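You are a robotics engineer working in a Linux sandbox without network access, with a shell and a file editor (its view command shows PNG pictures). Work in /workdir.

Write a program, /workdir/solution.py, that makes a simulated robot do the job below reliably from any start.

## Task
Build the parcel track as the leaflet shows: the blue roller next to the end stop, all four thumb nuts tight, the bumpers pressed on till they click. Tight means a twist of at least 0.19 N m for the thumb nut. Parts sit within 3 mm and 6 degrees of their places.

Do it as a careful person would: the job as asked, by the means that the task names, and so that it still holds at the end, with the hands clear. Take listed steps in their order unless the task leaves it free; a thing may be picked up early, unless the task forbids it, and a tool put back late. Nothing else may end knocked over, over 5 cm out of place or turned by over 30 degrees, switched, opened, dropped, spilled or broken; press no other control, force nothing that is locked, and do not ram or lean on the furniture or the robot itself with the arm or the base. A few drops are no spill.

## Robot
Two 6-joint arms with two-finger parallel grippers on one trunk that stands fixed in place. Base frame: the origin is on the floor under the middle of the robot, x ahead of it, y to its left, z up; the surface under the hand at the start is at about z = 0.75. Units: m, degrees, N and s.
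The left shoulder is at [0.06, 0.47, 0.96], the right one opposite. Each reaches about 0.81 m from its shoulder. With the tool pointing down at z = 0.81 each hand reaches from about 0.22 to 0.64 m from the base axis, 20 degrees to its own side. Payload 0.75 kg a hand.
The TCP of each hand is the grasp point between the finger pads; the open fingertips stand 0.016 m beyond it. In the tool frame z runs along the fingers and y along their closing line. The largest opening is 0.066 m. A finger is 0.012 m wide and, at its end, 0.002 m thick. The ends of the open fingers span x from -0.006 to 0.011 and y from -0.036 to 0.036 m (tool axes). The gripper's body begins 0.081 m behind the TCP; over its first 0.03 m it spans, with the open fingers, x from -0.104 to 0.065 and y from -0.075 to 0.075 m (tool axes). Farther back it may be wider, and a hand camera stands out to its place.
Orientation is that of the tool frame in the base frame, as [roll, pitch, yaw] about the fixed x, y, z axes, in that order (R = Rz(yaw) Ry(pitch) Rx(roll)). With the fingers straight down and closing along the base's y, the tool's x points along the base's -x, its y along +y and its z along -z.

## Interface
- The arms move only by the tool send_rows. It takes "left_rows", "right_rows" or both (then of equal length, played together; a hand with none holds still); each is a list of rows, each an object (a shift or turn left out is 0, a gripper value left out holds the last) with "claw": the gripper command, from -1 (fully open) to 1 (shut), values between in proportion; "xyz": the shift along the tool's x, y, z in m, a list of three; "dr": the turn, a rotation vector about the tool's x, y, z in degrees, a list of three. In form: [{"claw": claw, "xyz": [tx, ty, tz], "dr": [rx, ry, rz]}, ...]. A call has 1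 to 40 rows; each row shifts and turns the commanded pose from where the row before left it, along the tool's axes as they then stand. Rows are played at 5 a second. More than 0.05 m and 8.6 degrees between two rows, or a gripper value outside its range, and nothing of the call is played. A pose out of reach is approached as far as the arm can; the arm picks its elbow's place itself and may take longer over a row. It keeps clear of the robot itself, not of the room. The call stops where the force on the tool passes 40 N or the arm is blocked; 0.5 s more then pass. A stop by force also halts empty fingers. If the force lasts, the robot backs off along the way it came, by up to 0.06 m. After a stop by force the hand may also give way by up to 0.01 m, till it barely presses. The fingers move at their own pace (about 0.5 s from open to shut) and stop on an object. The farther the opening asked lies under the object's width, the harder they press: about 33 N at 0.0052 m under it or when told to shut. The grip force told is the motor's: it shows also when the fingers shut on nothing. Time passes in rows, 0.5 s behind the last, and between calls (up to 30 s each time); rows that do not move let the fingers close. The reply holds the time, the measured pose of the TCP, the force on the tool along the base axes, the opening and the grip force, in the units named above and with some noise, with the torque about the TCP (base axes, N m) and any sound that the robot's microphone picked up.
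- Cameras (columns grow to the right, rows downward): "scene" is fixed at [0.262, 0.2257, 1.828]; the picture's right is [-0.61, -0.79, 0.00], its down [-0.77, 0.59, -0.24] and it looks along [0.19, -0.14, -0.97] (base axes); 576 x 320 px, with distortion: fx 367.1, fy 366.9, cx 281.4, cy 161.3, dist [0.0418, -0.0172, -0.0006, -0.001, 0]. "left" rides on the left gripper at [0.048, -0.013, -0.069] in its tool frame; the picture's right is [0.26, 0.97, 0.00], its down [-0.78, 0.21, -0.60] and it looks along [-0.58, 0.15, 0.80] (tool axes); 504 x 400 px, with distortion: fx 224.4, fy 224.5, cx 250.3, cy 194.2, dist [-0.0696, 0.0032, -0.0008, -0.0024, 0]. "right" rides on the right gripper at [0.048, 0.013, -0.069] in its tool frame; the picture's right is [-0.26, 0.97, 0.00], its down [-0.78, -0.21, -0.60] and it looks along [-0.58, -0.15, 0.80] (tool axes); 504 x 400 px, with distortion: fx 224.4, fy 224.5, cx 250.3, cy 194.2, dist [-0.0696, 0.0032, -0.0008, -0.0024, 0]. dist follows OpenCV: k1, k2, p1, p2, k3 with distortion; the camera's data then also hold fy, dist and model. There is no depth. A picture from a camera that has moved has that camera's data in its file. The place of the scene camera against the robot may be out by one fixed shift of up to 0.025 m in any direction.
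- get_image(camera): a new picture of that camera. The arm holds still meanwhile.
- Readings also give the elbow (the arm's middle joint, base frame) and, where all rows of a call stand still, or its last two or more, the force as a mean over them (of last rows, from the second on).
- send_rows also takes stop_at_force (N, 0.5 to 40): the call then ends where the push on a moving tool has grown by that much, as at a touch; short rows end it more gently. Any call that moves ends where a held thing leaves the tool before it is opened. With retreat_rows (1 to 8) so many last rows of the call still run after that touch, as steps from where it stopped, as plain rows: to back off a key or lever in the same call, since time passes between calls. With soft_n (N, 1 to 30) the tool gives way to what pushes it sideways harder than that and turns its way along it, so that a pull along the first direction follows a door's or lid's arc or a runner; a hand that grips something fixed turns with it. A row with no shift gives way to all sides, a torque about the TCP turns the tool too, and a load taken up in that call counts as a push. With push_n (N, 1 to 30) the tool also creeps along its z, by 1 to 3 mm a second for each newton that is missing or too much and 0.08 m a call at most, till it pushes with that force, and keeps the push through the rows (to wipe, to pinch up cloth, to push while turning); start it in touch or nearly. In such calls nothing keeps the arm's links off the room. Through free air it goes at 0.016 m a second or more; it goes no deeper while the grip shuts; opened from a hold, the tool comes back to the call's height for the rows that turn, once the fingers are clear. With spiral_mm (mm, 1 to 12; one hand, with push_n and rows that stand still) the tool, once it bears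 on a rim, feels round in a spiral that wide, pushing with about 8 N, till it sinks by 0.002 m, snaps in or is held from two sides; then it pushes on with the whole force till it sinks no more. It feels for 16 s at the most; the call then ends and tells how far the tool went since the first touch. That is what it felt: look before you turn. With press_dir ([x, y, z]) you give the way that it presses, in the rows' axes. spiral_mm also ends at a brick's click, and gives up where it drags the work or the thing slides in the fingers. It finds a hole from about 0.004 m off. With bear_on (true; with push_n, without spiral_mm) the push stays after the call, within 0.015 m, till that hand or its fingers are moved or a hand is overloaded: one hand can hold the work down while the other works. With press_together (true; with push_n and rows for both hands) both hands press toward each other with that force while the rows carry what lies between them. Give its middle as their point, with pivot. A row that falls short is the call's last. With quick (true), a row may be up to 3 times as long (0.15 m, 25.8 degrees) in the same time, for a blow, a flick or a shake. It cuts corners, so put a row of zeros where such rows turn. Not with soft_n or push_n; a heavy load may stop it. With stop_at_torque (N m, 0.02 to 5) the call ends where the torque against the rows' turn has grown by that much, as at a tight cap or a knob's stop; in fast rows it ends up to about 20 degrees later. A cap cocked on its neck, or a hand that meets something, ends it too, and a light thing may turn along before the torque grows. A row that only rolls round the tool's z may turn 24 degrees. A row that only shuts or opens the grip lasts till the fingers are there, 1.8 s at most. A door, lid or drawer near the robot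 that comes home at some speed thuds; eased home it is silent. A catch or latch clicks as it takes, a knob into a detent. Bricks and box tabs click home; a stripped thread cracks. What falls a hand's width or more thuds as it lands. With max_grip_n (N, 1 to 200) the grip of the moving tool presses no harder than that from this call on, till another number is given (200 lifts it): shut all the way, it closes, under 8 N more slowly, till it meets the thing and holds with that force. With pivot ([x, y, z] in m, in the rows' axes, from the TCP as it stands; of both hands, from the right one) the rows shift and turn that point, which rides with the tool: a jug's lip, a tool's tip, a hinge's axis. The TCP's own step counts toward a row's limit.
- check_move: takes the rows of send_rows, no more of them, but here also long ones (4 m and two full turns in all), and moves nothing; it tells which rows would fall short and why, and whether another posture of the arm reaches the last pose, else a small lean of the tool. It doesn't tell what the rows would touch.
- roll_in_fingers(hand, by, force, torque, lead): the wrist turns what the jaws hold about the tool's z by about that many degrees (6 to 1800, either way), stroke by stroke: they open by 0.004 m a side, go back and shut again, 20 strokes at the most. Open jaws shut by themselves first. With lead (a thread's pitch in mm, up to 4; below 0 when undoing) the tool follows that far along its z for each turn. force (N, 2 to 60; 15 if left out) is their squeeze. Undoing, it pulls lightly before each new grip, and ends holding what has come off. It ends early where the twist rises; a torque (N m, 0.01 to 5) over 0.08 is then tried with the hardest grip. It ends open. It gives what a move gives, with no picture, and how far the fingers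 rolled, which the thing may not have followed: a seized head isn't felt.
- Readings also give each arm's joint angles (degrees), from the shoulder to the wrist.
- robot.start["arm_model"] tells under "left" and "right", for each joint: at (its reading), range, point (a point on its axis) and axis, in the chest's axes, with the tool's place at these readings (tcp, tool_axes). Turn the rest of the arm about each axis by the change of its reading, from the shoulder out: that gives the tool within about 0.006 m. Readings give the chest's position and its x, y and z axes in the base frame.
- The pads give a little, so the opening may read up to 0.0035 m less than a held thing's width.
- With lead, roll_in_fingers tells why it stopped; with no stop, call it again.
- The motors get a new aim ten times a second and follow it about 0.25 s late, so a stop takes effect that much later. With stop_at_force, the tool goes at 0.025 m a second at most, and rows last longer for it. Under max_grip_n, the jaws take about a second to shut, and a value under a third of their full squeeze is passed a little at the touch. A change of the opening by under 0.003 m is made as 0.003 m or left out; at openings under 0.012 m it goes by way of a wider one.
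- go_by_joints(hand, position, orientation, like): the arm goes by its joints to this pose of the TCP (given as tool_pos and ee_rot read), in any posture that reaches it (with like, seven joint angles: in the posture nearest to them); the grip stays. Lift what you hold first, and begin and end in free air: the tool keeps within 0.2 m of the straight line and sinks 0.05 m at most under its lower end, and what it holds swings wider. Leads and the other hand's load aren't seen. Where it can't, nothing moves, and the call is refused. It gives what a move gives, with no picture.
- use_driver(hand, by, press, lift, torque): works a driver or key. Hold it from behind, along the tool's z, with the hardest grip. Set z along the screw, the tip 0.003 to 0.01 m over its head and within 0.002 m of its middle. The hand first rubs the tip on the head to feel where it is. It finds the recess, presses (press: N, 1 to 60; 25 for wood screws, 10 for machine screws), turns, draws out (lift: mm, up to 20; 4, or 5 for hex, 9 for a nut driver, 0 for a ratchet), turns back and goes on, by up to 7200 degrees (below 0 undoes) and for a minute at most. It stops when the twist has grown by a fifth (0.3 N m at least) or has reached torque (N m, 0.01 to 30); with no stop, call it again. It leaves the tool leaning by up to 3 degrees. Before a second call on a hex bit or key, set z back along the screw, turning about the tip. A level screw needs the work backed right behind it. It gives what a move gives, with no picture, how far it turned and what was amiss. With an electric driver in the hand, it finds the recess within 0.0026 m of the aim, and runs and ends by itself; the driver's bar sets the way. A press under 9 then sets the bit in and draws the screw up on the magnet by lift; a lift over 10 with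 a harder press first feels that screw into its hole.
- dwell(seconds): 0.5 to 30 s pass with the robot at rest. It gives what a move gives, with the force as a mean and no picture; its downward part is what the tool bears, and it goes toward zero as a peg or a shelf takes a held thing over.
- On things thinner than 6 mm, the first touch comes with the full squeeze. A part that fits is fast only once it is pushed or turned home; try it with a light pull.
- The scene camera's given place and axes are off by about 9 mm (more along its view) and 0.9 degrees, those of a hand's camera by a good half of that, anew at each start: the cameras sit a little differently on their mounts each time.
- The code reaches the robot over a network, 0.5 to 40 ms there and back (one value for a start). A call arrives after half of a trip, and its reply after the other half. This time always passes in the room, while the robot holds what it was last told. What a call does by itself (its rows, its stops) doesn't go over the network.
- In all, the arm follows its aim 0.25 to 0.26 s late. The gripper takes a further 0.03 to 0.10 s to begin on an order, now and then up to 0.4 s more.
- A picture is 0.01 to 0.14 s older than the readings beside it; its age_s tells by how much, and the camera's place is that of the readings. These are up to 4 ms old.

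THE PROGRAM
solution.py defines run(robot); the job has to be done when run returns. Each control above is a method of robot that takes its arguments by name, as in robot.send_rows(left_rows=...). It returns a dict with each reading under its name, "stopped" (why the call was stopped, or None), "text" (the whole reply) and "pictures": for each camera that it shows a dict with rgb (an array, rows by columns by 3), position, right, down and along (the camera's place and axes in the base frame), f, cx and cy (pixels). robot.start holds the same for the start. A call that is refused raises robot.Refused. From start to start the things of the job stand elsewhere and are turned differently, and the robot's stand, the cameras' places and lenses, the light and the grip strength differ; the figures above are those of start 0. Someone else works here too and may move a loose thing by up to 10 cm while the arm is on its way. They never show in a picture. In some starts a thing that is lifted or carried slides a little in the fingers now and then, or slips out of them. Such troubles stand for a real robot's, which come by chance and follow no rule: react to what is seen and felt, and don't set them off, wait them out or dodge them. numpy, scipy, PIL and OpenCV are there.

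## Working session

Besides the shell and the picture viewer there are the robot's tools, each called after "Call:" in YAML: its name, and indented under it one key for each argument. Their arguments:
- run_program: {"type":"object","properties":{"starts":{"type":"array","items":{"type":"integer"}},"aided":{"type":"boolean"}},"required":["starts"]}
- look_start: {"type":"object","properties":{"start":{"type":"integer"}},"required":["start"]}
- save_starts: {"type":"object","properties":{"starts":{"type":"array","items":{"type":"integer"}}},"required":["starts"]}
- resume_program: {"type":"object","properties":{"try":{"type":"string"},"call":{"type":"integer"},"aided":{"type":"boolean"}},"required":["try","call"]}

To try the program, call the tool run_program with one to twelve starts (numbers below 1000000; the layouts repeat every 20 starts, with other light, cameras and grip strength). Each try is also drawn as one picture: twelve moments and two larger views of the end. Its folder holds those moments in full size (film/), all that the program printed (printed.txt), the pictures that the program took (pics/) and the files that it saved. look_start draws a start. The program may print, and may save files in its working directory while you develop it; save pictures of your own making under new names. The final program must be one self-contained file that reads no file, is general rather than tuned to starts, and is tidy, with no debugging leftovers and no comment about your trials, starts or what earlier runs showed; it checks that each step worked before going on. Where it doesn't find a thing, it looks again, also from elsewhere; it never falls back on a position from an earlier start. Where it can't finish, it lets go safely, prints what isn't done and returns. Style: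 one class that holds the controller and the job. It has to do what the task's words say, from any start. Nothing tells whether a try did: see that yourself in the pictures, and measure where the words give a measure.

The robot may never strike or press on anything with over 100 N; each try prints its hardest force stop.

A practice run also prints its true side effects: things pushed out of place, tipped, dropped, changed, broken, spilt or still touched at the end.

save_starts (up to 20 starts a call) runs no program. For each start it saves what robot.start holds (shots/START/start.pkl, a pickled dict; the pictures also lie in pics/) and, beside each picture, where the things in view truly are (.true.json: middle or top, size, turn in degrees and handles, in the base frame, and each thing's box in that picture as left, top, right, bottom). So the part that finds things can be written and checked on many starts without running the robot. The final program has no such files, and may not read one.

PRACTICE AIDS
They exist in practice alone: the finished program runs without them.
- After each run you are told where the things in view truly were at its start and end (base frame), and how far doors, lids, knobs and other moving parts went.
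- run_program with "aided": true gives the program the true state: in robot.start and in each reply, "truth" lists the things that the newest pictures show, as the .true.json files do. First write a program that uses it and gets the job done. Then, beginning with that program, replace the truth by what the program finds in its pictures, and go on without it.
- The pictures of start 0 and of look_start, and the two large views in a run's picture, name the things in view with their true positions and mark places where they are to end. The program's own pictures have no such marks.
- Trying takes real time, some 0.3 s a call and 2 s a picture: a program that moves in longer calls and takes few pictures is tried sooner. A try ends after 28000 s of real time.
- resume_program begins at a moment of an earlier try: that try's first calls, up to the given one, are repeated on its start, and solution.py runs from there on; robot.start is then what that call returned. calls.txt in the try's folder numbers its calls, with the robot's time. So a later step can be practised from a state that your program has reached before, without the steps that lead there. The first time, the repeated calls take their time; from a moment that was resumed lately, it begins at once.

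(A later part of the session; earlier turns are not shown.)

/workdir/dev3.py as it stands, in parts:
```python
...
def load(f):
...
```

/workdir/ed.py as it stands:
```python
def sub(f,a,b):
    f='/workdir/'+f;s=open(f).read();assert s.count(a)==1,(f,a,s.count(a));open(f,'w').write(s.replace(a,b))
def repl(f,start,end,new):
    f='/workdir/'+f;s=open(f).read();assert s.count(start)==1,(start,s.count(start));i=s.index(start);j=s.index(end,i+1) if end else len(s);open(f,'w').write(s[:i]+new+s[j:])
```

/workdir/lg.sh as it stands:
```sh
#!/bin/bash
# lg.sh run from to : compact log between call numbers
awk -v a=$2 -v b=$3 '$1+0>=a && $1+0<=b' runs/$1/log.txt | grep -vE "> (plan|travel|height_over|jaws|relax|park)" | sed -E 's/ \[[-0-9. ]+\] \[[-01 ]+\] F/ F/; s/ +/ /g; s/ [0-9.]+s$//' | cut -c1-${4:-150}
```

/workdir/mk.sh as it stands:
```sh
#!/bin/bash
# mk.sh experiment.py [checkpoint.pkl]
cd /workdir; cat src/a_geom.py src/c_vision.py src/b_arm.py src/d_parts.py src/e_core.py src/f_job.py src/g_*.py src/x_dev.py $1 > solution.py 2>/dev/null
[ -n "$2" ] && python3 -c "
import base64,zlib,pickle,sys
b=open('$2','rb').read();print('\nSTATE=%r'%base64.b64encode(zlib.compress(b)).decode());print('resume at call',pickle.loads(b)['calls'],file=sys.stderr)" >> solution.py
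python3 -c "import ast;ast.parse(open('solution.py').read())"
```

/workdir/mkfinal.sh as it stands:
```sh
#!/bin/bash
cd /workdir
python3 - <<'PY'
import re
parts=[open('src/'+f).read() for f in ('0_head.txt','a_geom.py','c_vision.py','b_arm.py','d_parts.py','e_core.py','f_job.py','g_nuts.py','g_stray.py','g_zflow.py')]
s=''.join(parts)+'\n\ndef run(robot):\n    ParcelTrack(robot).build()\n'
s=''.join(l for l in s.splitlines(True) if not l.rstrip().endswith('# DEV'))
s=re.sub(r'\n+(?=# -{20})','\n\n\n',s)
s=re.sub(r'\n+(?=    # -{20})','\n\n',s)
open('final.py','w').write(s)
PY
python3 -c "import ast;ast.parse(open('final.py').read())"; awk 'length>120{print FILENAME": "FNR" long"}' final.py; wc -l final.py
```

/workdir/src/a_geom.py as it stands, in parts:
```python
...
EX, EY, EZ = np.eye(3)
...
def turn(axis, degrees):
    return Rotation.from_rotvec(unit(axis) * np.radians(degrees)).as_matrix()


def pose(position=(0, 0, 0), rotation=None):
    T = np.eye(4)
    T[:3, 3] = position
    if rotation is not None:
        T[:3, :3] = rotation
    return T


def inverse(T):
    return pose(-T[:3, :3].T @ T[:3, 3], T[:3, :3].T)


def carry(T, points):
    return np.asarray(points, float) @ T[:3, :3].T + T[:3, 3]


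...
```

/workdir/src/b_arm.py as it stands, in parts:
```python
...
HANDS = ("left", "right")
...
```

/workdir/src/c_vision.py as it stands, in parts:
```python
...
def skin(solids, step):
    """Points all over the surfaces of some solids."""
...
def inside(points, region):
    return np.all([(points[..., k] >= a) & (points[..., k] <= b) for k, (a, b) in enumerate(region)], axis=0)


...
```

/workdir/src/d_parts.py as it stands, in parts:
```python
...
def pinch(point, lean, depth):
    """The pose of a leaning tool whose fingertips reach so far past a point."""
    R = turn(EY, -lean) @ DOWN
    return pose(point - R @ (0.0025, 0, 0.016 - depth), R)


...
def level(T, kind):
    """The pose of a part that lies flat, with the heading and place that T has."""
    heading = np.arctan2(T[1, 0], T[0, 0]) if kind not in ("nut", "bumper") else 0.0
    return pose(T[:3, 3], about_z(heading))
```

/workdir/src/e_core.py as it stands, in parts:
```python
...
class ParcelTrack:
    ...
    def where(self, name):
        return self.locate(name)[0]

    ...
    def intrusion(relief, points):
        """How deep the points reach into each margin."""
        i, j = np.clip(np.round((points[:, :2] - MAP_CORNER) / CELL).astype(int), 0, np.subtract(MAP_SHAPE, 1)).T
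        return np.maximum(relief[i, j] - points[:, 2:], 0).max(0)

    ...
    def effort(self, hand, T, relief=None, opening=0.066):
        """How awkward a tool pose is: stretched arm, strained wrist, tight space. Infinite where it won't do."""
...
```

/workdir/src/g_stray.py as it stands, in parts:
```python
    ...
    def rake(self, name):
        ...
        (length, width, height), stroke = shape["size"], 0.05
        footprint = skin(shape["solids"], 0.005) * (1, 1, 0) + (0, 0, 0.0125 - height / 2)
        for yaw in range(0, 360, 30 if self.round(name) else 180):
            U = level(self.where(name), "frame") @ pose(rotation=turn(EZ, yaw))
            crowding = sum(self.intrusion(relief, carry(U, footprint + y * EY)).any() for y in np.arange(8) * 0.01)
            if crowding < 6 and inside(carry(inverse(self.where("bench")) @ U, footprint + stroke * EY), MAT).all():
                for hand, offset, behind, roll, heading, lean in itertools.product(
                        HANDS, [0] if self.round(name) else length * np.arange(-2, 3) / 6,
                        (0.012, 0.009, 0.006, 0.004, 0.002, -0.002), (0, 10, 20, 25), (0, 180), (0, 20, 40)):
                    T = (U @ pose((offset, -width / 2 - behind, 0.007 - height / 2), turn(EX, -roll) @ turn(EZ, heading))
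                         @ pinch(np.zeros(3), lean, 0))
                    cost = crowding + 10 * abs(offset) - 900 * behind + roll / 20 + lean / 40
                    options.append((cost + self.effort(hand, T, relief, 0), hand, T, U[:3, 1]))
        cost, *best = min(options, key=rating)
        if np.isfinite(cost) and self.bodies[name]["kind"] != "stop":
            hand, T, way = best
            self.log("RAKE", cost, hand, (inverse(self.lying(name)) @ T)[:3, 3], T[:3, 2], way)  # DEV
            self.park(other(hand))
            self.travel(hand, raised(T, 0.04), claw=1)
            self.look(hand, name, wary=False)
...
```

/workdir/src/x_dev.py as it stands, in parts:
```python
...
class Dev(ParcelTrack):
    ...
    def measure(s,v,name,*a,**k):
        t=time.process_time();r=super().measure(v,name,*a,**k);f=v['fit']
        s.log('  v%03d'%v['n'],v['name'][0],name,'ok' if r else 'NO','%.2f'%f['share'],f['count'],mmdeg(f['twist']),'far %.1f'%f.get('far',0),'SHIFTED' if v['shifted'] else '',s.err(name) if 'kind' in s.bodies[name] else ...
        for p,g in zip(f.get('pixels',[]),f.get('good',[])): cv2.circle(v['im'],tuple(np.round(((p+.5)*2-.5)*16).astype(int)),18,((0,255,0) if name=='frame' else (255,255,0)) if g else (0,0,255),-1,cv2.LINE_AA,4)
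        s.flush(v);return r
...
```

```bash
cd /workdir && cat src/d_parts.py && cat dev3.py && ls runs/041_start162/*.pkl | tail -20
```

```text
# ---------------------------------------------------------------- the kit

# Colours of each material's top and flank in a picture whose mat is as bright as given here.
PAINT = dict(mat=((100, 114, 110), (73, 76, 73)), table=((150, 142, 105), (100, 95, 70)),
             wood=((140, 110, 70), (95, 75, 48)), robot=((35, 35, 35), (30, 30, 30)),
             rail=((145, 153, 156), (65, 72, 73)), floor=((69, 75, 78), (32, 37, 36)),
             chrome=((190, 192, 192), (135, 138, 138)),
             steel=((185, 190, 190), (135, 140, 140)), peg=((130, 136, 134), (93, 97, 95)),
             black=((35, 38, 38), (35, 38, 38)), blue=((63, 107, 175), (38, 62, 100)),
             guide=((200, 170, 60), (125, 105, 35)), hole=((60, 50, 15), (60, 50, 15)),
             nut=((43, 45, 47), (36, 38, 40)), bore=((11, 12, 13), (11, 12, 13)),
             brass=((160, 125, 40), (75, 56, 22)),
             bumper=((194, 99, 45), (165, 84, 38)), stop=((155, 60, 51), (135, 50, 42)))

# The frame's origin is its middle at the height of the rails' tops; x runs across it and y along it.
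MAT, MAT_TOP, RAIL_TOP = ((-0.25, 0.124), (-0.44, 0.44)), 0.758, 0.804
RAIL_X, STUD_Y, PEG_Y, STOP_Y = 0.076, 0.115, 0.184, -0.182
SLOT_Y = 0.046 * np.arange(3, -4, -1)
STUD_TOP, PEG_TOP, FLOOR, STOP_DEPTH, ROLLER_ENTRY = 0.0235, 0.017, -0.0365, 0.026, 0.021

# Heights over its seat at which a nut meets the stud and its thread, the thread's pitch, and the twist asked for.
NUT_ENTRY, THREAD, PITCH, TIGHT = 0.0095, 0.006, 0.001, 0.19

# The tilts at which a nut can rest on the mat with the heights of its middle, the steps in which it is righted,
# and how far its knob is from its middle.
NUT_RESTS, NEXT_TILT, KNOB = {0: 0.009, 38: 0.011, 90: 0.0126, 180: 0.009}, {180: 90, 90: 0, 38: 0}, 0.003


def frame_solids():
    bottom, groove = MAT_TOP - RAIL_TOP, -0.012
    solids = [box((-0.068, 0.068), (-0.2, 0.2), (bottom, FLOOR), "floor")]
    for x in (-RAIL_X, RAIL_X):
        xs = (x - 0.008, x + 0.008)
        sides = [[(0.2, groove), (0.2, 0)]]
        for y in SLOT_Y:
            sides += [[(y + s * 0.0047, groove), (y + s * 0.0047, -0.004), (y + s * 0.0063, 0)] for s in (1, -1)]
        sides += [[(STOP_Y + s * 0.0036, groove), (STOP_Y + s * 0.0036, -0.003), (STOP_Y + s * 0.0055, 0)]
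                  for s in (1, -1)] + [[(-0.2, groove), (-0.2, 0)]]
        solids += [polyhedron([(a, b, c) for a in xs for b, c in first + second], "rail")
                   for first, second in zip(sides[::2], sides[1::2])]
        solids += [box(xs, (-0.2, 0.2), (bottom, -STOP_DEPTH), "rail"),
                   box(xs, (STOP_Y + 0.0036, 0.2), (-STOP_DEPTH, groove), "rail"),
                   box(xs, (-0.2, STOP_Y - 0.0036), (-STOP_DEPTH, groove), "rail"),
                   box(np.sign(x) * np.array([0.0845, 0.087]), (STOP_Y - 0.012, STOP_Y + 0.012), (bottom, 0), "rail")]
        solids += [cylinder((x, y, 0), (x, y, STUD_TOP), 0.0025, "steel", step=0.0015) for y in (-STUD_Y, STUD_Y)]
        solids.append(cylinder((x, PEG_Y, 0), (x, PEG_Y, PEG_TOP), 0.0037, "peg", rims=(0,), step=0.0015))
    return solids


def bench_solids():
    """Mat, table and the ledge behind them, in the axes that the frame has at first."""
    top = MAT_TOP - RAIL_TOP
    return [box(*MAT, (top - 0.008, top), "mat", edges=False),
            box((-0.272, 0.15), (-0.8, 0.8), (top - 0.05, top - 0.008), "table", edges=False),
            box((0.124, 0.133), (-0.44, 0.44), (top, top + 0.026), "wood", edges=False)]


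def roller_solids(paint):
    return [cylinder((-0.0642, 0, 0), (0.0642, 0, 0), 0.013, paint, step=0.002),
            cylinder((-0.066, 0, 0), (0.066, 0, 0), 0.0108, paint, sides=False, step=0.001),
            cylinder((-0.0662, 0, 0), (0.0662, 0, 0), 0.0093, "black", sides=False, step=0.0015),
            cylinder((-0.0828, 0, 0), (0.0828, 0, 0), 0.0039, "chrome", step=0.0015)]


def bore(x, mouth, radius, paint):
    return cylinder((x, 0, 0.75 * mouth), (x, 0, 1.006 * mouth), radius, paint, rims=(1,), sides=False, step=0.001)


# Each part has its origin in its middle, its length along x and its width, between the fingers, along y.
# It looks the same when turned about spins, and counts as found where its template matches with that score.
KINDS = dict(
    stop=dict(title="end stop",
              solids=[box((-0.0824, 0.0824), (-0.0024, 0.0024), (-0.0304, 0.0304), "stop")],
              count=1, size=(0.166, 0.006, 0.062), spins=None, score=0.64),
    guide=dict(title="side guide",
               solids=[box((-0.155, 0.155), (-0.0075, 0.0075), (-0.007, 0.007), "guide")]
               + [bore(x, z, 0.0037, "hole") for x in (-STUD_Y, STUD_Y) for z in (0.007, -0.007)],
               count=2, size=(0.31, 0.015, 0.014), spins=None, score=0.66),
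    blue=dict(title="blue roller",
              solids=roller_solids("blue"), count=1, size=(0.166, 0.026, 0.026), spins=EX, score=0.6),
    steel=dict(title="steel roller",
               solids=roller_solids("chrome"), count=6, size=(0.166, 0.026, 0.026), spins=EX, score=0.53),
    bumper=dict(title="bumper",
                solids=[cylinder((0, 0, -0.01), (0, 0, 0.008), 0.0139, "bumper", step=0.001),
                        cylinder((0, 0, -0.011), (0, 0, 0.01), 0.012, "bumper", sides=False, step=0.001),
                        cylinder((0, 0, 0.01), (0, 0, 0.011), 0.008, "bumper", rims=(1,), sides=False, step=0.001)],
                count=2, size=(0.028, 0.028, 0.022), spins=EZ, score=0.78),
    nut=dict(title="thumb nut",
             solids=[cylinder((0, 0, -0.003), (0, 0, 0.008), 0.0126, "nut", step=0.001),
                     cylinder((0, 0, -0.0035), (0, 0, 0.009), 0.0116, "nut", sides=False, step=0.001),
                     cylinder((0, 0, -0.009), (0, 0, -0.0035), 0.0068, "brass", rims=(0,), step=0.001),
                     bore(0, 0.009, 0.0032, "bore"), bore(0, -0.009, 0.0032, "bore")],
             count=4, size=(0.025, 0.025, 0.018), spins=EZ, score=0.78))


def postures(kind, toppled):
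    """The heights of its middle at which a part may lie on the mat, each with the turns that it may have there."""
    if KINDS[kind]["spins"] is not EZ:
        return [(KINDS[kind]["size"][2] / 2, [turn(EZ, yaw) for yaw in range(0, 180, 5 if kind == "guide" else 10)])]
    if kind != "nut" or not toppled:
        return [(KINDS[kind]["size"][2] / 2, [np.eye(3)])]
    return [(height, [turn(EZ, yaw) @ turn(EY, tilt) for yaw in range(0, 360, 15 if tilt % 180 else 360)])
            for tilt, height in NUT_RESTS.items()]


def variants(kind):
    """Turns that leave a part looking the same and that a grasp may make use of."""
    if kind in ("nut", "bumper"):
        return [pose(rotation=turn(EZ, a)) for a in range(0, 360, 10)]
    rolls = range(-36, 37, 4) if kind in ("steel", "blue") else [0]
    return [pose(rotation=turn(EZ, a) @ turn(EX, b)) for a in (0, 180) for b in rolls]


def pinch(point, lean, depth):
    """The pose of a leaning tool whose fingertips reach so far past a point."""
    R = turn(EY, -lean) @ DOWN
    return pose(point - R @ (0.0025, 0, 0.016 - depth), R)


def grasp(kind, lean, offset=0.0, roll=0.0):
    """The tool's pose on a part: leaning along it, offset from its middle and rolled about its length."""
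    height, depth, lowest = dict(steel=(0, 0.007, -0.008), blue=(0, 0.007, -0.008), stop=(0.016, 0.008, 0.006),
                                 guide=(0, 0.005, -0.0045), nut=(KNOB, 0.007, -0.005),
                                 bumper=(0.002, 0.008, -0.006))[kind]
    if roll % 90:
        depth, lowest = 0.008, -1
    T = pinch((offset, 0, height), lean, depth)
    T[2, 3] += max(0, lowest - carry(T, FINGERTIP)[:, 2].min())
    return pose(rotation=turn(EX, roll)) @ T


def tipping_grasps(first, last, leans=(10, 5, 0, 15, 20), depths=(0.006, 0.004, 0.002)):
    """Grasps with their costs that lean one way on a nut at its first tilt, and the other way at its last."""
    return [(0.012 / depth, pose(rotation=turn(EZ, 90 - 90 * side))
             @ pinch(KNOB * EZ, lean + side * (first + last) / 2, depth))
            for depth in depths for lean in leans for side in (1, -1)]


def level(T, kind):
    """The pose of a part that lies flat, with the heading and place that T has."""
    heading = np.arctan2(T[1, 0], T[0, 0]) if kind not in ("nut", "bumper") else 0.0
    return pose(T[:3, 3], about_z(heading))


# rebuild the controller state of a dumped picture, offline
import pickle,json,glob,sys,time,os
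src=''.join(open(f'/workdir/src/{f}.py').read() for f in ('a_geom','c_vision','b_arm','d_parts','e_core','f_job'))
for f in sorted(glob.glob('/workdir/src/g_*.py')): src+=open(f).read()
exec(src)
from dev2 import tile,bright,NAMES
np.set_printoptions(precision=4,suppress=True,linewidth=170)
def mmdeg(d): return '[%s|%s]'%(' '.join('%.1f'%(x*1e3) for x in d[:3]),' '.join('%.1f'%np.degrees(x) for x in d[3:]))
def load(f):
    d=pickle.load(open(f,'rb'));s=ParcelTrack.__new__(ParcelTrack)
    s.__dict__.update(d['state']);s.cov=d['cov'].astype(float);s.bodies=d['bodies'];s.truth=d['truth'];s.frame_seen=0
    if 'bench' not in s.bodies: s.add('bench',None,s.where('frame'),np.zeros((6,6)))
    s.bodies['bench']['solids']=bench_solids()
    for k,b in s.bodies.items():
        if k=='frame': b['solids']=frame_solids()
        elif 'kind' in b: b['solids']=KINDS[b['kind']]['solids']
    class R:
        def get_image(_,camera): return dict(pictures={camera:d['raw']})
    s.robot=R();v=s.picture(d['eye']);return s,v
def overlay(v,fit,im=None,sc=2):
    if im is None: im=bright(v,sc)
    for p,g in zip(fit.get('pixels',[]),fit.get('good',[])): cv2.circle(im,tuple(np.round(((p+.5)*sc-.5)*16).astype(int)),16,(255,255,0) if g else (0,0,255),-1,cv2.LINE_AA,4)
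    return im
def plot(x,ys,title='',W=380,H=230,vl=(),yr=None,cols=((0,0,255),(0,150,0),(255,0,0),(0,0,0),(200,0,200),(0,160,200))):
    im=np.full((H,W,3),255,np.uint8);ys=np.atleast_2d(ys);lo,hi=yr or (np.nanmin(ys),np.nanmax(ys));x=np.asarray(x)
    X=lambda a:(np.asarray(a)-x.min())/np.ptp(x)*(W-1);Y=lambda a:H-5-(a-lo)/(hi-lo+1e-12)*(H-25)
    for a in vl: cv2.line(im,(int(X(a)),0),(int(X(a)),H),(190,190,190))
    for y,c in zip(ys,cols): cv2.polylines(im,[np.round(np.c_[X(x),Y(y)]*16).astype(np.int32)],False,c,1,cv2.LINE_AA,4)
    cv2.putText(im,'%s  y %.3g..%.3g'%(title,lo,hi),(3,13),0,.42,(0,0,0));cv2.rectangle(im,(0,0),(W-1,H-1),(0,0,0));return im
runs/041_start162/v135.pkl
runs/041_start162/v136.pkl
runs/041_start162/v137.pkl
runs/041_start162/v138.pkl
runs/041_start162/v139.pkl
runs/041_start162/v140.pkl
runs/041_start162/v141.pkl
runs/041_start162/v142.pkl
runs/041_start162/v143.pkl
runs/041_start162/v144.pkl
runs/041_start162/v145.pkl
runs/041_start162/v146.pkl
runs/041_start162/v147.pkl
runs/041_start162/v148.pkl
runs/041_start162/v149.pkl
runs/041_start162/v150.pkl
runs/041_start162/v151.pkl
runs/041_start162/v152.pkl
runs/041_start162/v153.pkl
runs/041_start162/v154.pkl
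```

```bash
cd /workdir && cat > t102.py <<'E'
from dev3 import *
s,v=load('runs/041_start162/v138.pkl');name='guide 2'
s.held=dict.fromkeys(HANDS)
s.measure(v,'frame');s.measure(v,name)
F=s.where('frame');print(inverse(F)@s.where(name))
shape, relief = KINDS['guide'], s.relief([name])
(length, width, height), stroke = shape["size"], 0.05
footprint = skin(shape["solids"], 0.005) * (1, 1, 0) + (0, 0, 0.0125 - height / 2)
for yaw in (0,180):
    U = level(s.where(name), "frame") @ pose(rotation=turn(EZ, yaw))
    cr=[s.intrusion(relief, carry(U, footprint + y * EY)).any() for y in np.arange(8) * 0.01]
    print(U[:3,1],cr,inside(carry(inverse(s.where("bench")) @ U, footprint + stroke * EY), MAT).all())
    if sum(cr)<6:
      n=0
      for hand, offset, behind, roll, heading, lean in itertools.product(HANDS, length * np.arange(-2, 3) / 6,(0.012, 0.009, 0.006, 0.004, 0.002, 0,-0.002,-0.004), (0, 10, 20, 25,30), (0, 180), (0, 20, 40)):
        T = (U @ pose((offset, -width / 2 - behind, 0.007 - height / 2), turn(EX, -roll) @ turn(EZ, heading)) @ pinch(np.zeros(3), lean, 0))
        e=s.effort(hand,T,relief,0)
        if np.isfinite(e) and n<12: n+=1;print(hand,offset,behind,roll,heading,lean,e)
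E
python3 t102.py; cat src/b_arm.py | sed -n 55,104p
```

```text
[[-0.0039 -0.0172  0.9998 -0.0925]
 [ 1.     -0.0003  0.0039  0.0037]
 [ 0.0002  0.9999  0.0172 -0.0389]
 [ 0.      0.      0.      1.    ]]
[-1.     -0.0005  0.    ] [np.True_, np.True_, np.False_, np.False_, np.False_, np.False_, np.False_, np.False_] True
left 0.051666666666666666 -0.004 25 0 0 4.879454020263218
left 0.051666666666666666 -0.004 25 180 0 3.2117934164223483
left 0.051666666666666666 -0.004 30 180 0 2.6688501884647864
left 0.10333333333333333 -0.004 20 0 0 3.9848872348679945
left 0.10333333333333333 -0.004 20 180 0 2.400466000200637
left 0.10333333333333333 -0.004 25 0 0 2.432579246982688
left 0.10333333333333333 -0.004 25 180 0 0.4016504334722575
left 0.10333333333333333 -0.004 25 180 20 3.8187842289641156
left 0.10333333333333333 -0.004 30 180 0 0.4055590156076064
left 0.10333333333333333 -0.004 30 180 20 4.962849537739585
right -0.10333333333333333 -0.004 25 0 0 2.451264981951126
right -0.10333333333333333 -0.004 25 180 0 4.330682479124293
[1.     0.0005 0.    ] [np.True_, np.True_, np.True_, np.True_, np.True_, np.True_, np.True_, np.True_] True
    upper, crook = np.linalg.norm(UPPER_ARM), np.arctan2(UPPER_ARM[0], UPPER_ARM[2])
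    cosine = (w @ w - upper ** 2 - FOREARM ** 2) / (2 * upper * FOREARM)
    if w @ w > REACH ** 2 or cosine < -1:
        return None
    bend = np.arccos(cosine)
    waist = np.arctan2(w[1], w[0])
    lift = np.arctan2(np.hypot(w[0], w[1]), w[2]) - np.arctan2(FOREARM * np.sin(bend), upper + FOREARM * cosine)
    M = (about_z(waist) @ about_y(lift + bend)).T @ T[:3, :3]
    return np.array([waist, lift - crook, bend + crook, np.arctan2(M[1, 2], M[0, 2]),
                     np.arccos(np.clip(M[2, 2], -1, 1)), np.arctan2(M[2, 1], -M[2, 0])])


def friction_band(q):
    """How far each joint rests from its command after it has risen (first row) and fallen (second row)."""
    load = -chain(q)[1][2]
    return np.radians([(-0.11, -0.4, -0.3, -0.15, -0.13, -0.12) + load * (0, 1.45, 1.5, 4.5, 1.5, 0),
                       (0.14, 0.15, 0.0, 0.08, 0.12, 0.1) + load * (0, 3.5, 2.6, 4.5, 1.5, 0)])


def finger(side, opening):
    """One finger in the tool's frame; only the sharp outline near its tip counts as edges."""
    def placed(mm):
        return np.array(mm, float) / 1000 * (1, side, 1) + (0, side * opening / 2, 0)

    heel, toe, back = (-2.2, 0, 16), (7.1, 0, 16), (7.1, 3.1, 16)
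    wedge = polyhedron(placed([heel, toe, back, (-2.2, 2, 16), (-25.5, 6.35, -50), (-25.5, 18, -50),
                               (15.65, 20.3, -25), (15.65, 5, -25), (12, 7, -50), (12, 24, -50)]), "robot", edges=False)
    lines = [placed(line) for line in ((heel, (-16.2, 3.8, -23.6)), (heel, toe), (back, (13.9, 16.9, -16.8)))]
    wedge["points"] = np.vstack([np.linspace(a, b, n)[1:-1] for (a, b), n in zip(lines, (42, 14, 42))])
    wedge["tangents"] = np.vstack([[unit(b - a)] * n for (a, b), n in zip(lines, (40, 12, 40))])
    section = ((15.65, -25), (21.5, -42), (24, -50), (21, -58), (12, -85), (-24, -85), (-28, -58), (-25.5, -50))
    root = polyhedron(placed([(x, y, z) for x, z in section for y in (2 - z / 11, 20.3 if z > -30 else 27)]),
                      "robot", edges=False)
    return [wedge, root]


def palm(hand):
    """Finger rail, motor housing, the block on its back, and the hand camera on its bracket, in the tool's frame."""
    y = -13 * SIDE[hand]
    spans = [((-32, 28), (-75, 75), (-115, -81)), ((-36, 32), (-40, 40), (-200, -115)),
             ((-104, -36), (-27, 27), (-135, -81)), ((26, 52), (y - 6, y + 6), (-94, -78))]
    R = turn(EZ, -15 * SIDE[hand]) @ turn(EY, -37)
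    camera = (48, y, -69) + np.array(list(itertools.product((-9, 9), (-9, 9), (-18, -0.5)))) @ R.T
    return ([box(*(np.array(span) / 1000), "robot", edges=False) for span in spans]
            + [polyhedron(camera / 1000, "robot", edges=False)])


FINGER_SKIN, PALM_SKIN = skin(finger(1, 0), 0.0035), {hand: skin(palm(hand), 0.008) for hand in HANDS}
```

```bash
cd /workdir && python3 - <<'E'
from ed import *
f='src/g_stray.py'
sub(f,'''                        (0.012, 0.009, 0.006, 0.004, 0.002, -0.002), (0, 10, 20, 25), (0, 180), (0, 20, 40)):
                    T = (U @ pose((offset, -width / 2 - behind, 0.007 - height / 2), turn(EX, -roll) @ turn(EZ, heading))
                         @ pinch(np.zeros(3), lean, 0))
''','''                        (0.012, 0.009, 0.006, 0.004, 0.002, -0.002, -0.004), (0, 10, 20, 25), (0, 180), (0, 20, 40)):
                    tips = (offset, -width / 2 - behind, 0.007 - height / 2)
                    T = U @ pose(tips, turn(EX, -roll) @ turn(EZ, heading)) @ pinch(np.zeros(3), lean, 0)
''')
E
sed -i 's/^    drops=.*/    drops=[]/' e20.py; ./mk.sh e20.py runs/037_start162/ck_09.pkl; cat e14.py e19.py e12.py
```

```text
def experiment(s):
    k=s.k
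    for kind,seat in s.todo[k:k+4]: s.accomplish(kind,seat)
    print('done')
def experiment(s):
    # goes on from a later call of the same try; the first attempt counts as failed
    s.read(s.robot.start)
    for h in HANDS: s.jump(h,s.solve(h,s.home(h)))
    fit=s.fit;s.checkpoint=lambda t:0
    def again(kind,seat,attempt):
        if not attempt: s.k+=1;raise RuntimeError('forced')
        return fit(kind,seat,attempt)
    s.fit=again
    s.accomplish(*s.todo[s.k]);print('done')
def experiment(s):
    if not hasattr(s,'todo'): s.prepare();s.todo=s.steps();s.checkpoint('00')
    for kind,seat in s.todo[getattr(s,'k',0):]: s.accomplish(kind,seat)
    for h in HANDS: s.park(h)
    s.picture('scene');print('all done')resume at call 369
```

Call:
resume_program:
  try: "041_start162"
  call: 466
  aided: true

```text
start 162: the program ran to its end; ended at 2027 s after 274 calls; force stops 0; side effects: rt guide1 on the floor; picture: runs/042_start162/film.png
truly, at the start (base frame, m): steel roller middle [0.599, 0.295, 0.771], turned 0.0 degrees; steel roller middle [0.395, 0.295, 0.771], turned 0.0 degrees; steel roller middle [0.65, 0.295, 0.771], turned 0.0 degrees; steel roller middle [0.446, 0.295, 0.771], turned 0.0 degrees; steel roller middle [0.701, 0.295, 0.771], turned 0.0 degrees; steel roller middle [0.548, 0.295, 0.771], turned 0.0 degrees; brake roller middle [0.497, 0.295, 0.771], turned 0.0 degrees; end stop middle [0.55, -0.43, 0.789], turned -90.0 degrees; side guide middle [0.472, -0.05, 0.765], turned -90.0 degrees; side guide middle [0.416, -0.03, 0.765], turned -90.0 degrees; entry bumper middle [0.665, -0.3, 0.769], turned -90.0 degrees; thumb nut middle [0.58, -0.3, 0.767], turned -90.0 degrees; thumb nut middle [0.58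, -0.362, 0.767], turned -90.0 degrees; entry bumper middle [0.665, -0.362, 0.769], turned -90.0 degrees; thumb nut middle [0.505, -0.3, 0.767], turned -90.0 degrees; thumb nut middle [0.489, -0.384, 0.767], turned -19.0 degrees
truly, at the end (base frame, m): steel roller middle [0.611, -0.04, 0.796], turned -90.0 degrees; steel roller middle [0.612, 0.052, 0.796], turned -90.0 degrees; steel roller middle [0.611, -0.086, 0.796], turned -90.0 degrees; steel roller middle [0.61, 0.006, 0.796], turned -90.0 degrees; steel roller middle [0.611, -0.132, 0.796], turned -90.0 degrees; steel roller middle [0.611, 0.098, 0.796], turned -90.0 degrees; brake roller middle [0.611, -0.178, 0.796], turned -90.0 degrees; end stop middle [0.611, -0.222, 0.809], turned -90.0 degrees; side guide middle [0.687, -0.04, 0.811], turned -90.0 degrees; side guide middle [0.298, -0.19, 0.033], turned -50.0 degrees; entry bumper middle [0.665, -0.3, 0.769], turned -90.0 degrees; thumb nut middle [0.58, -0.3, 0.767], turned -90.0 degrees; thumb nut middle [0.58, -0.362, 0.767], turned -90.0 degrees; entry bumper middle [0.665, -0.362, 0.769], turned -90.0 degrees; thumb nut middle [0.505, -0.3, 0.767], turned -90.0 degrees; thumb nut middle [0.489, -0.384, 0.767], turned -19.0 degrees
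379 guide 2 is not where it was
445 no side guide is to be found
511 no side guide is to be found
577 no side guide is to be found
643 no side guide is to be found
```

```bash
cd /workdir && ./lg.sh 042_start162 0 392 190; tail -n +460 runs/042_start162/calls.txt | head -24 | cut -c1-170
```

```text
370 1070 BELIEVE left [-0.1 0.7 -0.4 -0.1 0. -0. ]
371 1073 BELIEVE right [-53.4 -64.2 67.6 7.8 45.5 53.6]
372 1074 op 0.0661 0.2 F [3.5, 0.9, 1.1] [-0.11, 0.24, -0.01] at [0.2998 0.5593 0.9497]
373 1075 op 0.0661 0.0 F [2.9, 1.5, 0.1] [-0.08, 0.17, 0.06] at [0.2997 0.5593 0.9496]
374 1075 TEXT send_rows ['heard: thud'] None
374 1076 op 0.0311 0.2 F [0.3, -1.0, -0.7] [-0.11, -0.16, 0.01] at [ 0.3009 -0.5582 0.9486]
375 1076 TEXT send_rows ['heard: thud'] None
375 1077 op 0.0412 0.1 F [-0.1, 0.6, -2.1] [-0.13, -0.13, -0.04] at [ 0.3011 -0.5578 0.9485]
375 1077 > survey
376 1077 v117 s frame ok 0.55 301 [0.0 0.6 1.6|0.1 0.1 -0.0] far 1.2
376 1077 > spot
376 1077 v117 s bumper 1 ok 1.00 28 [-0.5 -0.8 -0.0|-0.0 -0.0 -0.0] far 0.2 [-3.9 -3. -0. ]
376 1077 v117 s bumper 2 ok 1.00 29 [-0.3 -1.2 0.0|-0.0 -0.0 -0.0] far 0.3 [-3.7 -2.9 0. ]
376 1077 v117 s nut 1 ok 0.78 25 [-0.2 -0.1 -0.0|-0.0 -0.0 -0.0] far 0.1 [-5.4 -0.6 -0. ]
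376 1077 v117 s nut 2 ok 0.83 25 [-1.2 -0.6 -0.0|-0.0 -0.0 -0.0] far 0.3 [-4.9 -0.2 -0. ]
376 1077 v117 s nut 3 ok 0.85 28 [-1.1 1.3 -0.1|0.0 -0.0 -0.0] far 0.4 [-4.8 -1.3 -0. ]
376 1077 v117 s nut 4 ok 0.83 24 [-0.5 -1.1 -0.0|0.0 0.0 -0.0] far 0.3 [-4.2 -0.7 0. ]
376 1077 STEP 10 guide [-0.076 0. 0.007] 1
376 1077 > find_fallen_guides
377 1077 > pin_down guide 2
377 1077 v118 s guide 2 NO 0.00 0 [0.0 0.0 0.0|0.0 0.0 0.0] far 0.0 [-277.9 15.3 -22. ]
377 1077 > face right 0.2
378 1090 drive r 26 [-0.1 0.7 0.4|0.1 -0.0 0.3] F [-3.4, -6.9, 0.6]
378 1090 face right dist 200 [ 0.6 0. -0.8] [ 62. 31. 78. -20. 61. 74.]
379 1090 v119 r frame ok 0.60 243 [1.3 -0.5 0.9|-0.1 -0.3 -0.0] far 1.2
379 1090 v119 r guide 2 NO 0.00 0 [0.0 0.0 0.0|0.0 0.0 0.0] far 0.0 [-277.9 15.3 -22. ]
379 1090 v119 r guide 2 NO 0.00 0 [0.0 0.0 0.0|0.0 0.0 0.0] far 0.0 [-277.9 15.3 -22. ]
379 1090 v119 r guide 2 NO 0.00 0 [0.0 0.0 0.0|0.0 0.0 0.0] far 0.0 [-277.9 15.3 -22. ]
379 1090 v119 r guide 2 NO 0.00 0 [0.0 0.0 0.0|0.0 0.0 0.0] far 0.0 [-277.9 15.3 -22. ]
379 1090 v119 r guide 2 NO 0.00 0 [0.0 0.0 0.0|0.0 0.0 0.0] far 0.0 [-277.9 15.3 -22. ]
379 1090 v119 r guide 2 NO 0.00 0 [0.0 0.0 0.0|0.0 0.0 0.0] far 0.0 [-277.9 15.3 -22. ]
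379 1090 FAIL 10 guide guide 2 is not where it was ['find_fallen_guides', 'pin_down', 'refute']
380 1094 op 0.0661 0.0 F [-0.9, -1.5, -1.7] [0.16, -0.15, -0.04] at [0.299 0.5594 0.9494]
381 1095 op 0.0661 0.1 F [-2.8, -1.7, -1.8] [0.12, -0.13, 0.0] at [0.2991 0.5594 0.9494]
382 1096 op 0.0661 0.1 F [-1.8, -1.8, -0.9] [0.18, -0.02, 0.04] at [ 0.3589 -0.0355 0.8997]
383 1097 op 0.0661 0.2 F [-0.6, -1.0, -0.8] [0.16, 0.01, 0.04] at [ 0.3589 -0.0354 0.8998]
384 1104 drive r 27 [-0.2 0.0 0.9|0.1 -0.1 0.1] F [5.6, -2.2, -0.6]
384 1104 > survey
385 1104 v120 s frame ok 0.54 302 [0.0 0.2 0.7|0.0 0.1 -0.0] far 0.7
385 1104 > spot
385 1104 v120 s bumper 1 ok 1.00 28 [-0.4 -0.8 -0.0|-0.0 -0.0 -0.0] far 0.2 [-3.8 -3.1 0. ]
385 1104 v120 s bumper 2 ok 1.00 28 [-0.4 -1.1 -0.0|-0.0 -0.0 -0.0] far 0.2 [-3.8 -2.8 0. ]
385 1104 v120 s nut 1 ok 0.74 23 [0.3 0.3 -0.1|0.0 0.0 0.0] far 0.1 [-5. -0.3 -0. ]
385 1104 v120 s nut 2 ok 0.84 26 [-1.1 -0.5 -0.0|-0.0 -0.0 -0.0] far 0.3 [-4.8 -0.1 -0. ]
385 1104 v120 s nut 3 ok 0.82 27 [-1.0 1.3 -0.1|0.0 -0.0 -0.0] far 0.4 [-4.7 -1.4 -0. ]
385 1104 v120 s nut 4 ok 0.83 24 [-0.4 -1.1 -0.0|0.0 0.0 -0.0] far 0.3 [-4.1 -0.6 0. ]
385 1104 STEP 10 guide [-0.076 0. 0.007] 2
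385 1104 > dropped_in guide
385 1104 > face right 0.15
386 1116 drive r 22 [-0.8 1.9 0.2|-0.0 -0.2 0.3] F [-5.4, -4.3, 1.2]
386 1116 face right dist 150 [ 0.73 0. -0.69] [ 42. 27. 91. -30. 41. 65.]
387 1116 v121 r frame ok 0.66 192 [0.6 -0.4 0.3|-0.2 -0.2 0.1] far 1.0
387 1116 v121 r guide 2 ok 0.53 120 [-2.6 0.5 -9.8|0.0 -4.5 -0.1] far 3.6 [-157.8 0.5 -9.5]
387 1116 > find_fallen_guides
388 1123 drive r 22 [-0.2 -0.3 0.5|-0.0 -0.1 0.2] F [6.9, -0.7, 0.1]
389 1123 FALLEN []
389 1123 > survey
390 1123 v123 s frame ok 0.54 306 [-0.0 0.1 0.6|0.0 0.1 0.0] far 0.6
390 1123 > spot
390 1123 v123 s bumper 1 ok 1.00 28 [-0.1 -0.6 -0.0|-0.0 -0.0 -0.0] far 0.1 [-3.5 -2.8 0. ]
390 1123 v123 s bumper 2 ok 1.00 29 [0.1 -1.1 -0.0|-0.0 -0.0 -0.0] far 0.2 [-3.3 -2.8 0. ]
390 1123 v123 s nut 1 ok 0.81 25 [0.1 0.1 -0.0|0.0 0.0 0.0] far 0.0 [-5.1 -0.5 -0. ]
390 1123 v123 s nut 2 ok 0.83 24 [-0.9 -0.3 -0.0|-0.0 -0.0 -0.0] far 0.2 [-4.6 0.1 -0. ]
390 1123 v123 s nut 3 ok 0.85 28 [-0.9 1.3 -0.1|0.0 -0.0 -0.0] far 0.3 [-4.6 -1.4 -0. ]
390 1123 v123 s nut 4 ok 0.82 23 [-0.6 -0.9 -0.0|0.0 -0.0 -0.0] far 0.2 [-4.3 -0.5 0. ]
390 1123 > seek guide
390 1123 > face left 0.26
391 1136 drive l 14 [0.1 1.1 -1.0|0.2 0.1 -0.0] F [-4.7, 2.5, 0.5]
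391 1136 face left dist 260 [ 0.41 -0.18 -0.89] [-23. 0. 116. -2. 54. -5.]
392 1136 v124 l frame ok 0.64 93 [0.9 -0.5 1.4|-0.1 -0.1 0.1] far 0.4
392 1136 > spot
392 1136 > face left 0.26
460 1050.8 s send_rows
461 1052.2 s send_rows
462 1053.5 s send_rows
463 1055.4 s send_rows
464 1057.2 s send_rows
465 1064.6 s send_rows
466 1069.8 s send_rows
467 1070.5 s go_by_joints
468 1072.6 s go_by_joints
469 1073.5 s send_rows
470 1074.6 s send_rows
471 1075.6 s send_rows
472 1076.7 s send_rows
473 1076.7 s get_image
474 1083.9 s get_image
475 1090.5 s send_rows
476 1090.5 s get_image
477 1094.2 s send_rows
478 1095.3 s send_rows
479 1096.2 s send_rows
480 1097.3 s send_rows
481 1103.8 s send_rows
482 1103.8 s get_image
483 1116.5 s send_rows
```

Call:
resume_program:
  try: "041_start162"
  call: 485
  aided: true

```text
start 162: the program ran to its end; ended at 1574 s after 267 calls; force stops 0; side effects: none; picture: runs/043_start162/film.png
truly, at the start (base frame, m): steel roller middle [0.599, 0.295, 0.771], turned 0.0 degrees; steel roller middle [0.395, 0.295, 0.771], turned 0.0 degrees; steel roller middle [0.65, 0.295, 0.771], turned 0.0 degrees; steel roller middle [0.446, 0.295, 0.771], turned 0.0 degrees; steel roller middle [0.701, 0.295, 0.771], turned 0.0 degrees; steel roller middle [0.548, 0.295, 0.771], turned 0.0 degrees; brake roller middle [0.497, 0.295, 0.771], turned 0.0 degrees; end stop middle [0.55, -0.43, 0.789], turned -90.0 degrees; side guide middle [0.472, -0.05, 0.765], turned -90.0 degrees; side guide middle [0.416, -0.03, 0.765], turned -90.0 degrees; entry bumper middle [0.665, -0.3, 0.769], turned -90.0 degrees; thumb nut middle [0.58, -0.3, 0.767], turned -90.0 degrees; thumb nut middle [0.58, -0.362, 0.767], turned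 -90.0 degrees; entry bumper middle [0.665, -0.362, 0.769], turned -90.0 degrees; thumb nut middle [0.505, -0.3, 0.767], turned -90.0 degrees; thumb nut middle [0.489, -0.384, 0.767], turned -19.0 degrees
truly, at the end (base frame, m): steel roller middle [0.611, -0.039, 0.796], turned -90.0 degrees; steel roller middle [0.611, 0.052, 0.796], turned -90.0 degrees; steel roller middle [0.611, -0.086, 0.796], turned -90.0 degrees; steel roller middle [0.61, 0.006, 0.796], turned -90.0 degrees; steel roller middle [0.611, -0.132, 0.796], turned -90.0 degrees; steel roller middle [0.611, 0.098, 0.796], turned -90.0 degrees; brake roller middle [0.612, -0.178, 0.796], turned -90.0 degrees; end stop middle [0.611, -0.222, 0.809], turned -90.0 degrees; side guide middle [0.687, -0.04, 0.811], turned -90.0 degrees; side guide middle [0.534, -0.04, 0.811], turned -90.0 degrees; entry bumper middle [0.665, -0.3, 0.769], turned -90.0 degrees; thumb nut middle [0.58, -0.362, 0.767], turned -90.0 degrees; entry bumper middle [0.665, -0.362, 0.769], turned -90.0 degrees; thumb nut middle [0.505, -0.3, 0.767], turned -90.0 degrees; track kit board middle [0.55, -0.04, 0.769], turned -90.0 degrees; track frame middle [0.61, -0.04, 0.792], turned -90.0 degrees
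389 neither hand can get at guide 2
411 neither hand can get at guide 2
577 guide 2 does not go into its place
done
```

```bash
cd /workdir && ./lg.sh 043_start162 0 700 150 | grep -vE "drive|spot|nut|bumper| op |NO | face " | grep -E "FAIL|HOLES|RAKE|STEP|plan|hand_over|DONE|set_down|thread" | head -60
```

```text
376 1123 STEP 10 guide [-0.076 0. 0.007] 1
379 1136 HOLES 0 [ 0.5146 -0.0362 0.765 ] [0. 0. 1.] {'centre': [0.517, -0.037, 0.765], 'yaw': -90.0, 'tilt': 90, 'foot_top_z': [0.758, 0.773]}
379 1136 plan 4.0 grasp [-46. 0. 13.] tool z [ 0. 0.34 -0.94] q [ 34. 53. 52. 18. 63. -59.]
379 1136 plan 5.3 grasp [-50. 0. 12.] tool z [-0. -0.64 -0.77] q [-34. 59. 46. -42. 56. 66.]
381 1140 RAKE 8.284976279482459 left [ 0.1008 0.0144 -0.003 ] [ 0.4226 0.0003 -0.9063] [-1. -0.0008 0. ]
389 1168 FAIL 10 guide neither hand can get at guide 2 ['fit_long', 'fetch', 'rake']
396 1181 STEP 10 guide [-0.076 0. 0.007] 2
399 1194 HOLES 14 [ 0.501 -0.0364 0.765 ] [0. 0. 1.] {'centre': [0.503, -0.037, 0.765], 'yaw': -91.0, 'tilt': 180, 'foot_top_z': [0.758, 0.772]}
399 1194 plan 4.0 grasp [-46. 0. 13.] tool z [ 0. 0.34 -0.94] q [ 34. 53. 52. 18. 63. -59.]
399 1194 plan 5.3 grasp [-50. 0. 12.] tool z [-0. -0.64 -0.77] q [-34. 59. 46. -42. 56. 66.]
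401 1198 RAKE -6.3913723439221375 right [ 0.0025 -0.01 0.0143] [ 0.4226 -0.005 -0.9063] [-0.9999 0.0118 0. ]
411 1219 FAIL 10 guide neither hand can get at guide 2 ['fit_long', 'fetch', 'rake']
418 1232 STEP 10 guide [-0.076 0. 0.007] 3
421 1245 HOLES 0 [ 0.4642 -0.0358 0.765 ] [0. 0. 1.] {'centre': [0.467, -0.036, 0.765], 'yaw': -92.0, 'tilt': 180, 'foot_top_z': [0.758, 0.772]}
421 1245 plan 3.4 grasp [-46. -13. 0.] tool z [-0.02 -0.34 -0.94] q [-43. 58. 53. -20. 57. 51.]
421 1245 plan 4.0 grasp [-46. 0. 13.] tool z [ 0. 0.34 -0.94] q [ 34. 53. 52. 18. 63. -58.]
421 1245 plan 3.3 grasp [-46. 13. 0.] tool z [ 0.02 0.34 -0.94] q [ 39. 46. 77. 21. 44. -58.]
421 1245 plan 5.3 grasp [-50. 0. 12.] tool z [-0. -0.64 -0.77] q [-34. 59. 46. -42. 56. 66.]
431 1272 > hand_over left right guide 2
443 1308 > thread right guide 2 0.0195
577 1442 FAIL 10 guide guide 2 does not go into its place ['fit_long', 'drop', 'thread']
582 1455 > set_down right guide 2
591 1475 STEP 10 guide [-0.076 0. 0.007] 4
594 1488 HOLES 0 [0.4806 0.0422 0.765 ] [0. 0. 1.] {'centre': [0.483, 0.042, 0.765], 'yaw': -90.0, 'tilt': 90, 'foot_top_z': [0.758, 0.773]}
594 1488 plan 3.3 grasp [-46. -13. 0.] tool z [-0. -0.34 -0.94] q [-36. 48. 71. -23. 50. 60.]
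594 1488 plan 4.0 grasp [-46. 0. 13.] tool z [ 0. 0.34 -0.94] q [ 34. 53. 52. 19. 63. -59.]
594 1488 plan 3.7 grasp [-48. 13. 0.] tool z [ 0. 0.5 -0.87] q [ 41. 56. 59. 30. 47. -62.]
594 1488 plan 5.3 grasp [-50. 0. 12.] tool z [-0. -0.64 -0.77] q [-34. 59. 46. -42. 56. 66.]
600 1503 > hand_over left right guide 2
612 1537 > thread right guide 2 0.0195
636 1574 DONE guide 2 {'centre': [0.534, -0.04, 0.811], 'yaw': -90.0, 'tilt': 0, 'foot_top_z': [0.804, 0.818]}
```

```bash
cd /workdir && cp -r src src_bak12 && ./sm.py 037 177 && ./mk.sh e14.py runs/037_start177/ck_13.pkl; du -sh runs; df -h /workdir | tail -1
```

```text
== 177 st5+24 st6+28 st4+25 st3+24 st2+26 st1+26 bl1+40 st1+36 gu2+34 gu1+24 
   FAIL@330 11 nut nut 2 is not where it was [fit_nut, take, pick, seize]
    
   FAIL@339 11 nut neither hand can get at nut 4 [fit_nut, take]
    nu1+146 nu3+91 
   FAIL@560 13 nut neither hand can get at nut 4 [fit_nut, take]
    nu2+117 
   FAIL@678 14 nut neither hand can get at nut 4 [fit_nut, take]
    
   FAIL@687 14 nut neither hand can get at nut 4 [fit_nut, take]
    
   FAIL@696 14 nut neither hand can get at nut 4 [fit_nut, take]
    
   FAIL@705 14 nut neither hand can get at nut 4 [fit_nut, take]
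    
   FAIL@714 14 nut neither hand can get at nut 4 [fit_nut, take]
    
   FAIL@723 14 nut neither hand can get at nut 4 [fit_nut, take]
    
   FAIL@732 14 nut neither hand can get at nut 4 [fit_nut, take]
   
    * shifted 1 224bl
6.4G	runs
/dev/vda        252G  8.1G   74G  10% /resume at call 675
```

Call:
resume_program:
  try: "037_start177"
  call: 675
  aided: true

```text
start 177: the program ran to its end; ended at 2144 s after 263 calls; force stops 0; side effects: none; picture: runs/044_start177/film.png
truly, at the start (base frame, m): steel roller middle [0.499, 0.395, 0.771], turned 0.0 degrees; steel roller middle [0.295, 0.395, 0.771], turned 0.0 degrees; steel roller middle [0.55, 0.395, 0.771], turned 0.0 degrees; steel roller middle [0.346, 0.395, 0.771], turned 0.0 degrees; steel roller middle [0.601, 0.395, 0.771], turned 0.0 degrees; steel roller middle [0.448, 0.395, 0.771], turned 0.0 degrees; brake roller middle [0.397, 0.395, 0.771], turned 0.0 degrees; end stop middle [0.45, -0.33, 0.789], turned -90.0 degrees; side guide middle [0.372, 0.05, 0.765], turned -90.0 degrees; side guide middle [0.316, 0.07, 0.765], turned -90.0 degrees; entry bumper middle [0.565, -0.2, 0.769], turned -90.0 degrees; thumb nut middle [0.48, -0.2, 0.767], turned -90.0 degrees; thumb nut middle [0.48, -0.262, 0.767], turned -90.0 degrees; entry bumper middle [0.565, -0.262, 0.769], turned -90.0 degrees; thumb nut middle [0.405, -0.2, 0.767], turned -90.0 degrees; thumb nut middle [0.394, -0.288, 0.767], turned 155.0 degrees
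truly, at the end (base frame, m): steel roller middle [0.507, 0.106, 0.796], turned -90.0 degrees; steel roller middle [0.509, 0.014, 0.796], turned -90.0 degrees; steel roller middle [0.507, 0.153, 0.796], turned -90.0 degrees; steel roller middle [0.509, -0.031, 0.796], turned -90.0 degrees; steel roller middle [0.506, 0.199, 0.796], turned -90.0 degrees; steel roller middle [0.508, 0.06, 0.796], turned -90.0 degrees; brake roller middle [0.509, -0.077, 0.796], turned 90.0 degrees; end stop middle [0.508, -0.121, 0.809], turned -90.0 degrees; side guide middle [0.584, 0.06, 0.811], turned -90.0 degrees; side guide middle [0.431, 0.061, 0.811], turned -90.0 degrees; entry bumper middle [0.583, 0.244, 0.815], turned -72.0 degrees; thumb nut middle [0.431, -0.054, 0.827], turned -121.0 degrees; thumb nut middle [0.583, -0.055, 0.827], turned -32.0 degrees; entry bumper middle [0.431, 0.245, 0.815], turned -78.0 degrees; thumb nut middle [0.431, 0.176, 0.827], turned -131.0 degrees; thumb nut middle [0.583, 0.175, 0.827], turned -128.0 degrees
done
```

```bash
cd /workdir && ./sm.py 044; find runs -name 'v*.jpg' -path 'runs/0[0-3]*' -delete; du -sh runs; ./mk.sh e12.py; (OMP_NUM_THREADS=1 timeout 300 python3 fake.py 13 7 2>&1 | tail -8); ./mkfinal.sh
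```

```text
== 177 
   FAIL@680 14 nut nut 4 is not where it was [fit_nut, take, rake, refute]
    nu4+849 bu2+44 bu1+45
5.7G	runs
all done
13 cpu 37 sim 1999 923
all done
7 cpu 43 sim 1658 707
2135 final.py
```

```bash
cd /workdir && ./mk.sh e12.py && tail -5 solution.py
```

```text
def experiment(s):
    if not hasattr(s,'todo'): s.prepare();s.todo=s.steps();s.checkpoint('00')
    for kind,seat in s.todo[getattr(s,'k',0):]: s.accomplish(kind,seat)
    for h in HANDS: s.park(h)
    s.picture('scene');print('all done')
```

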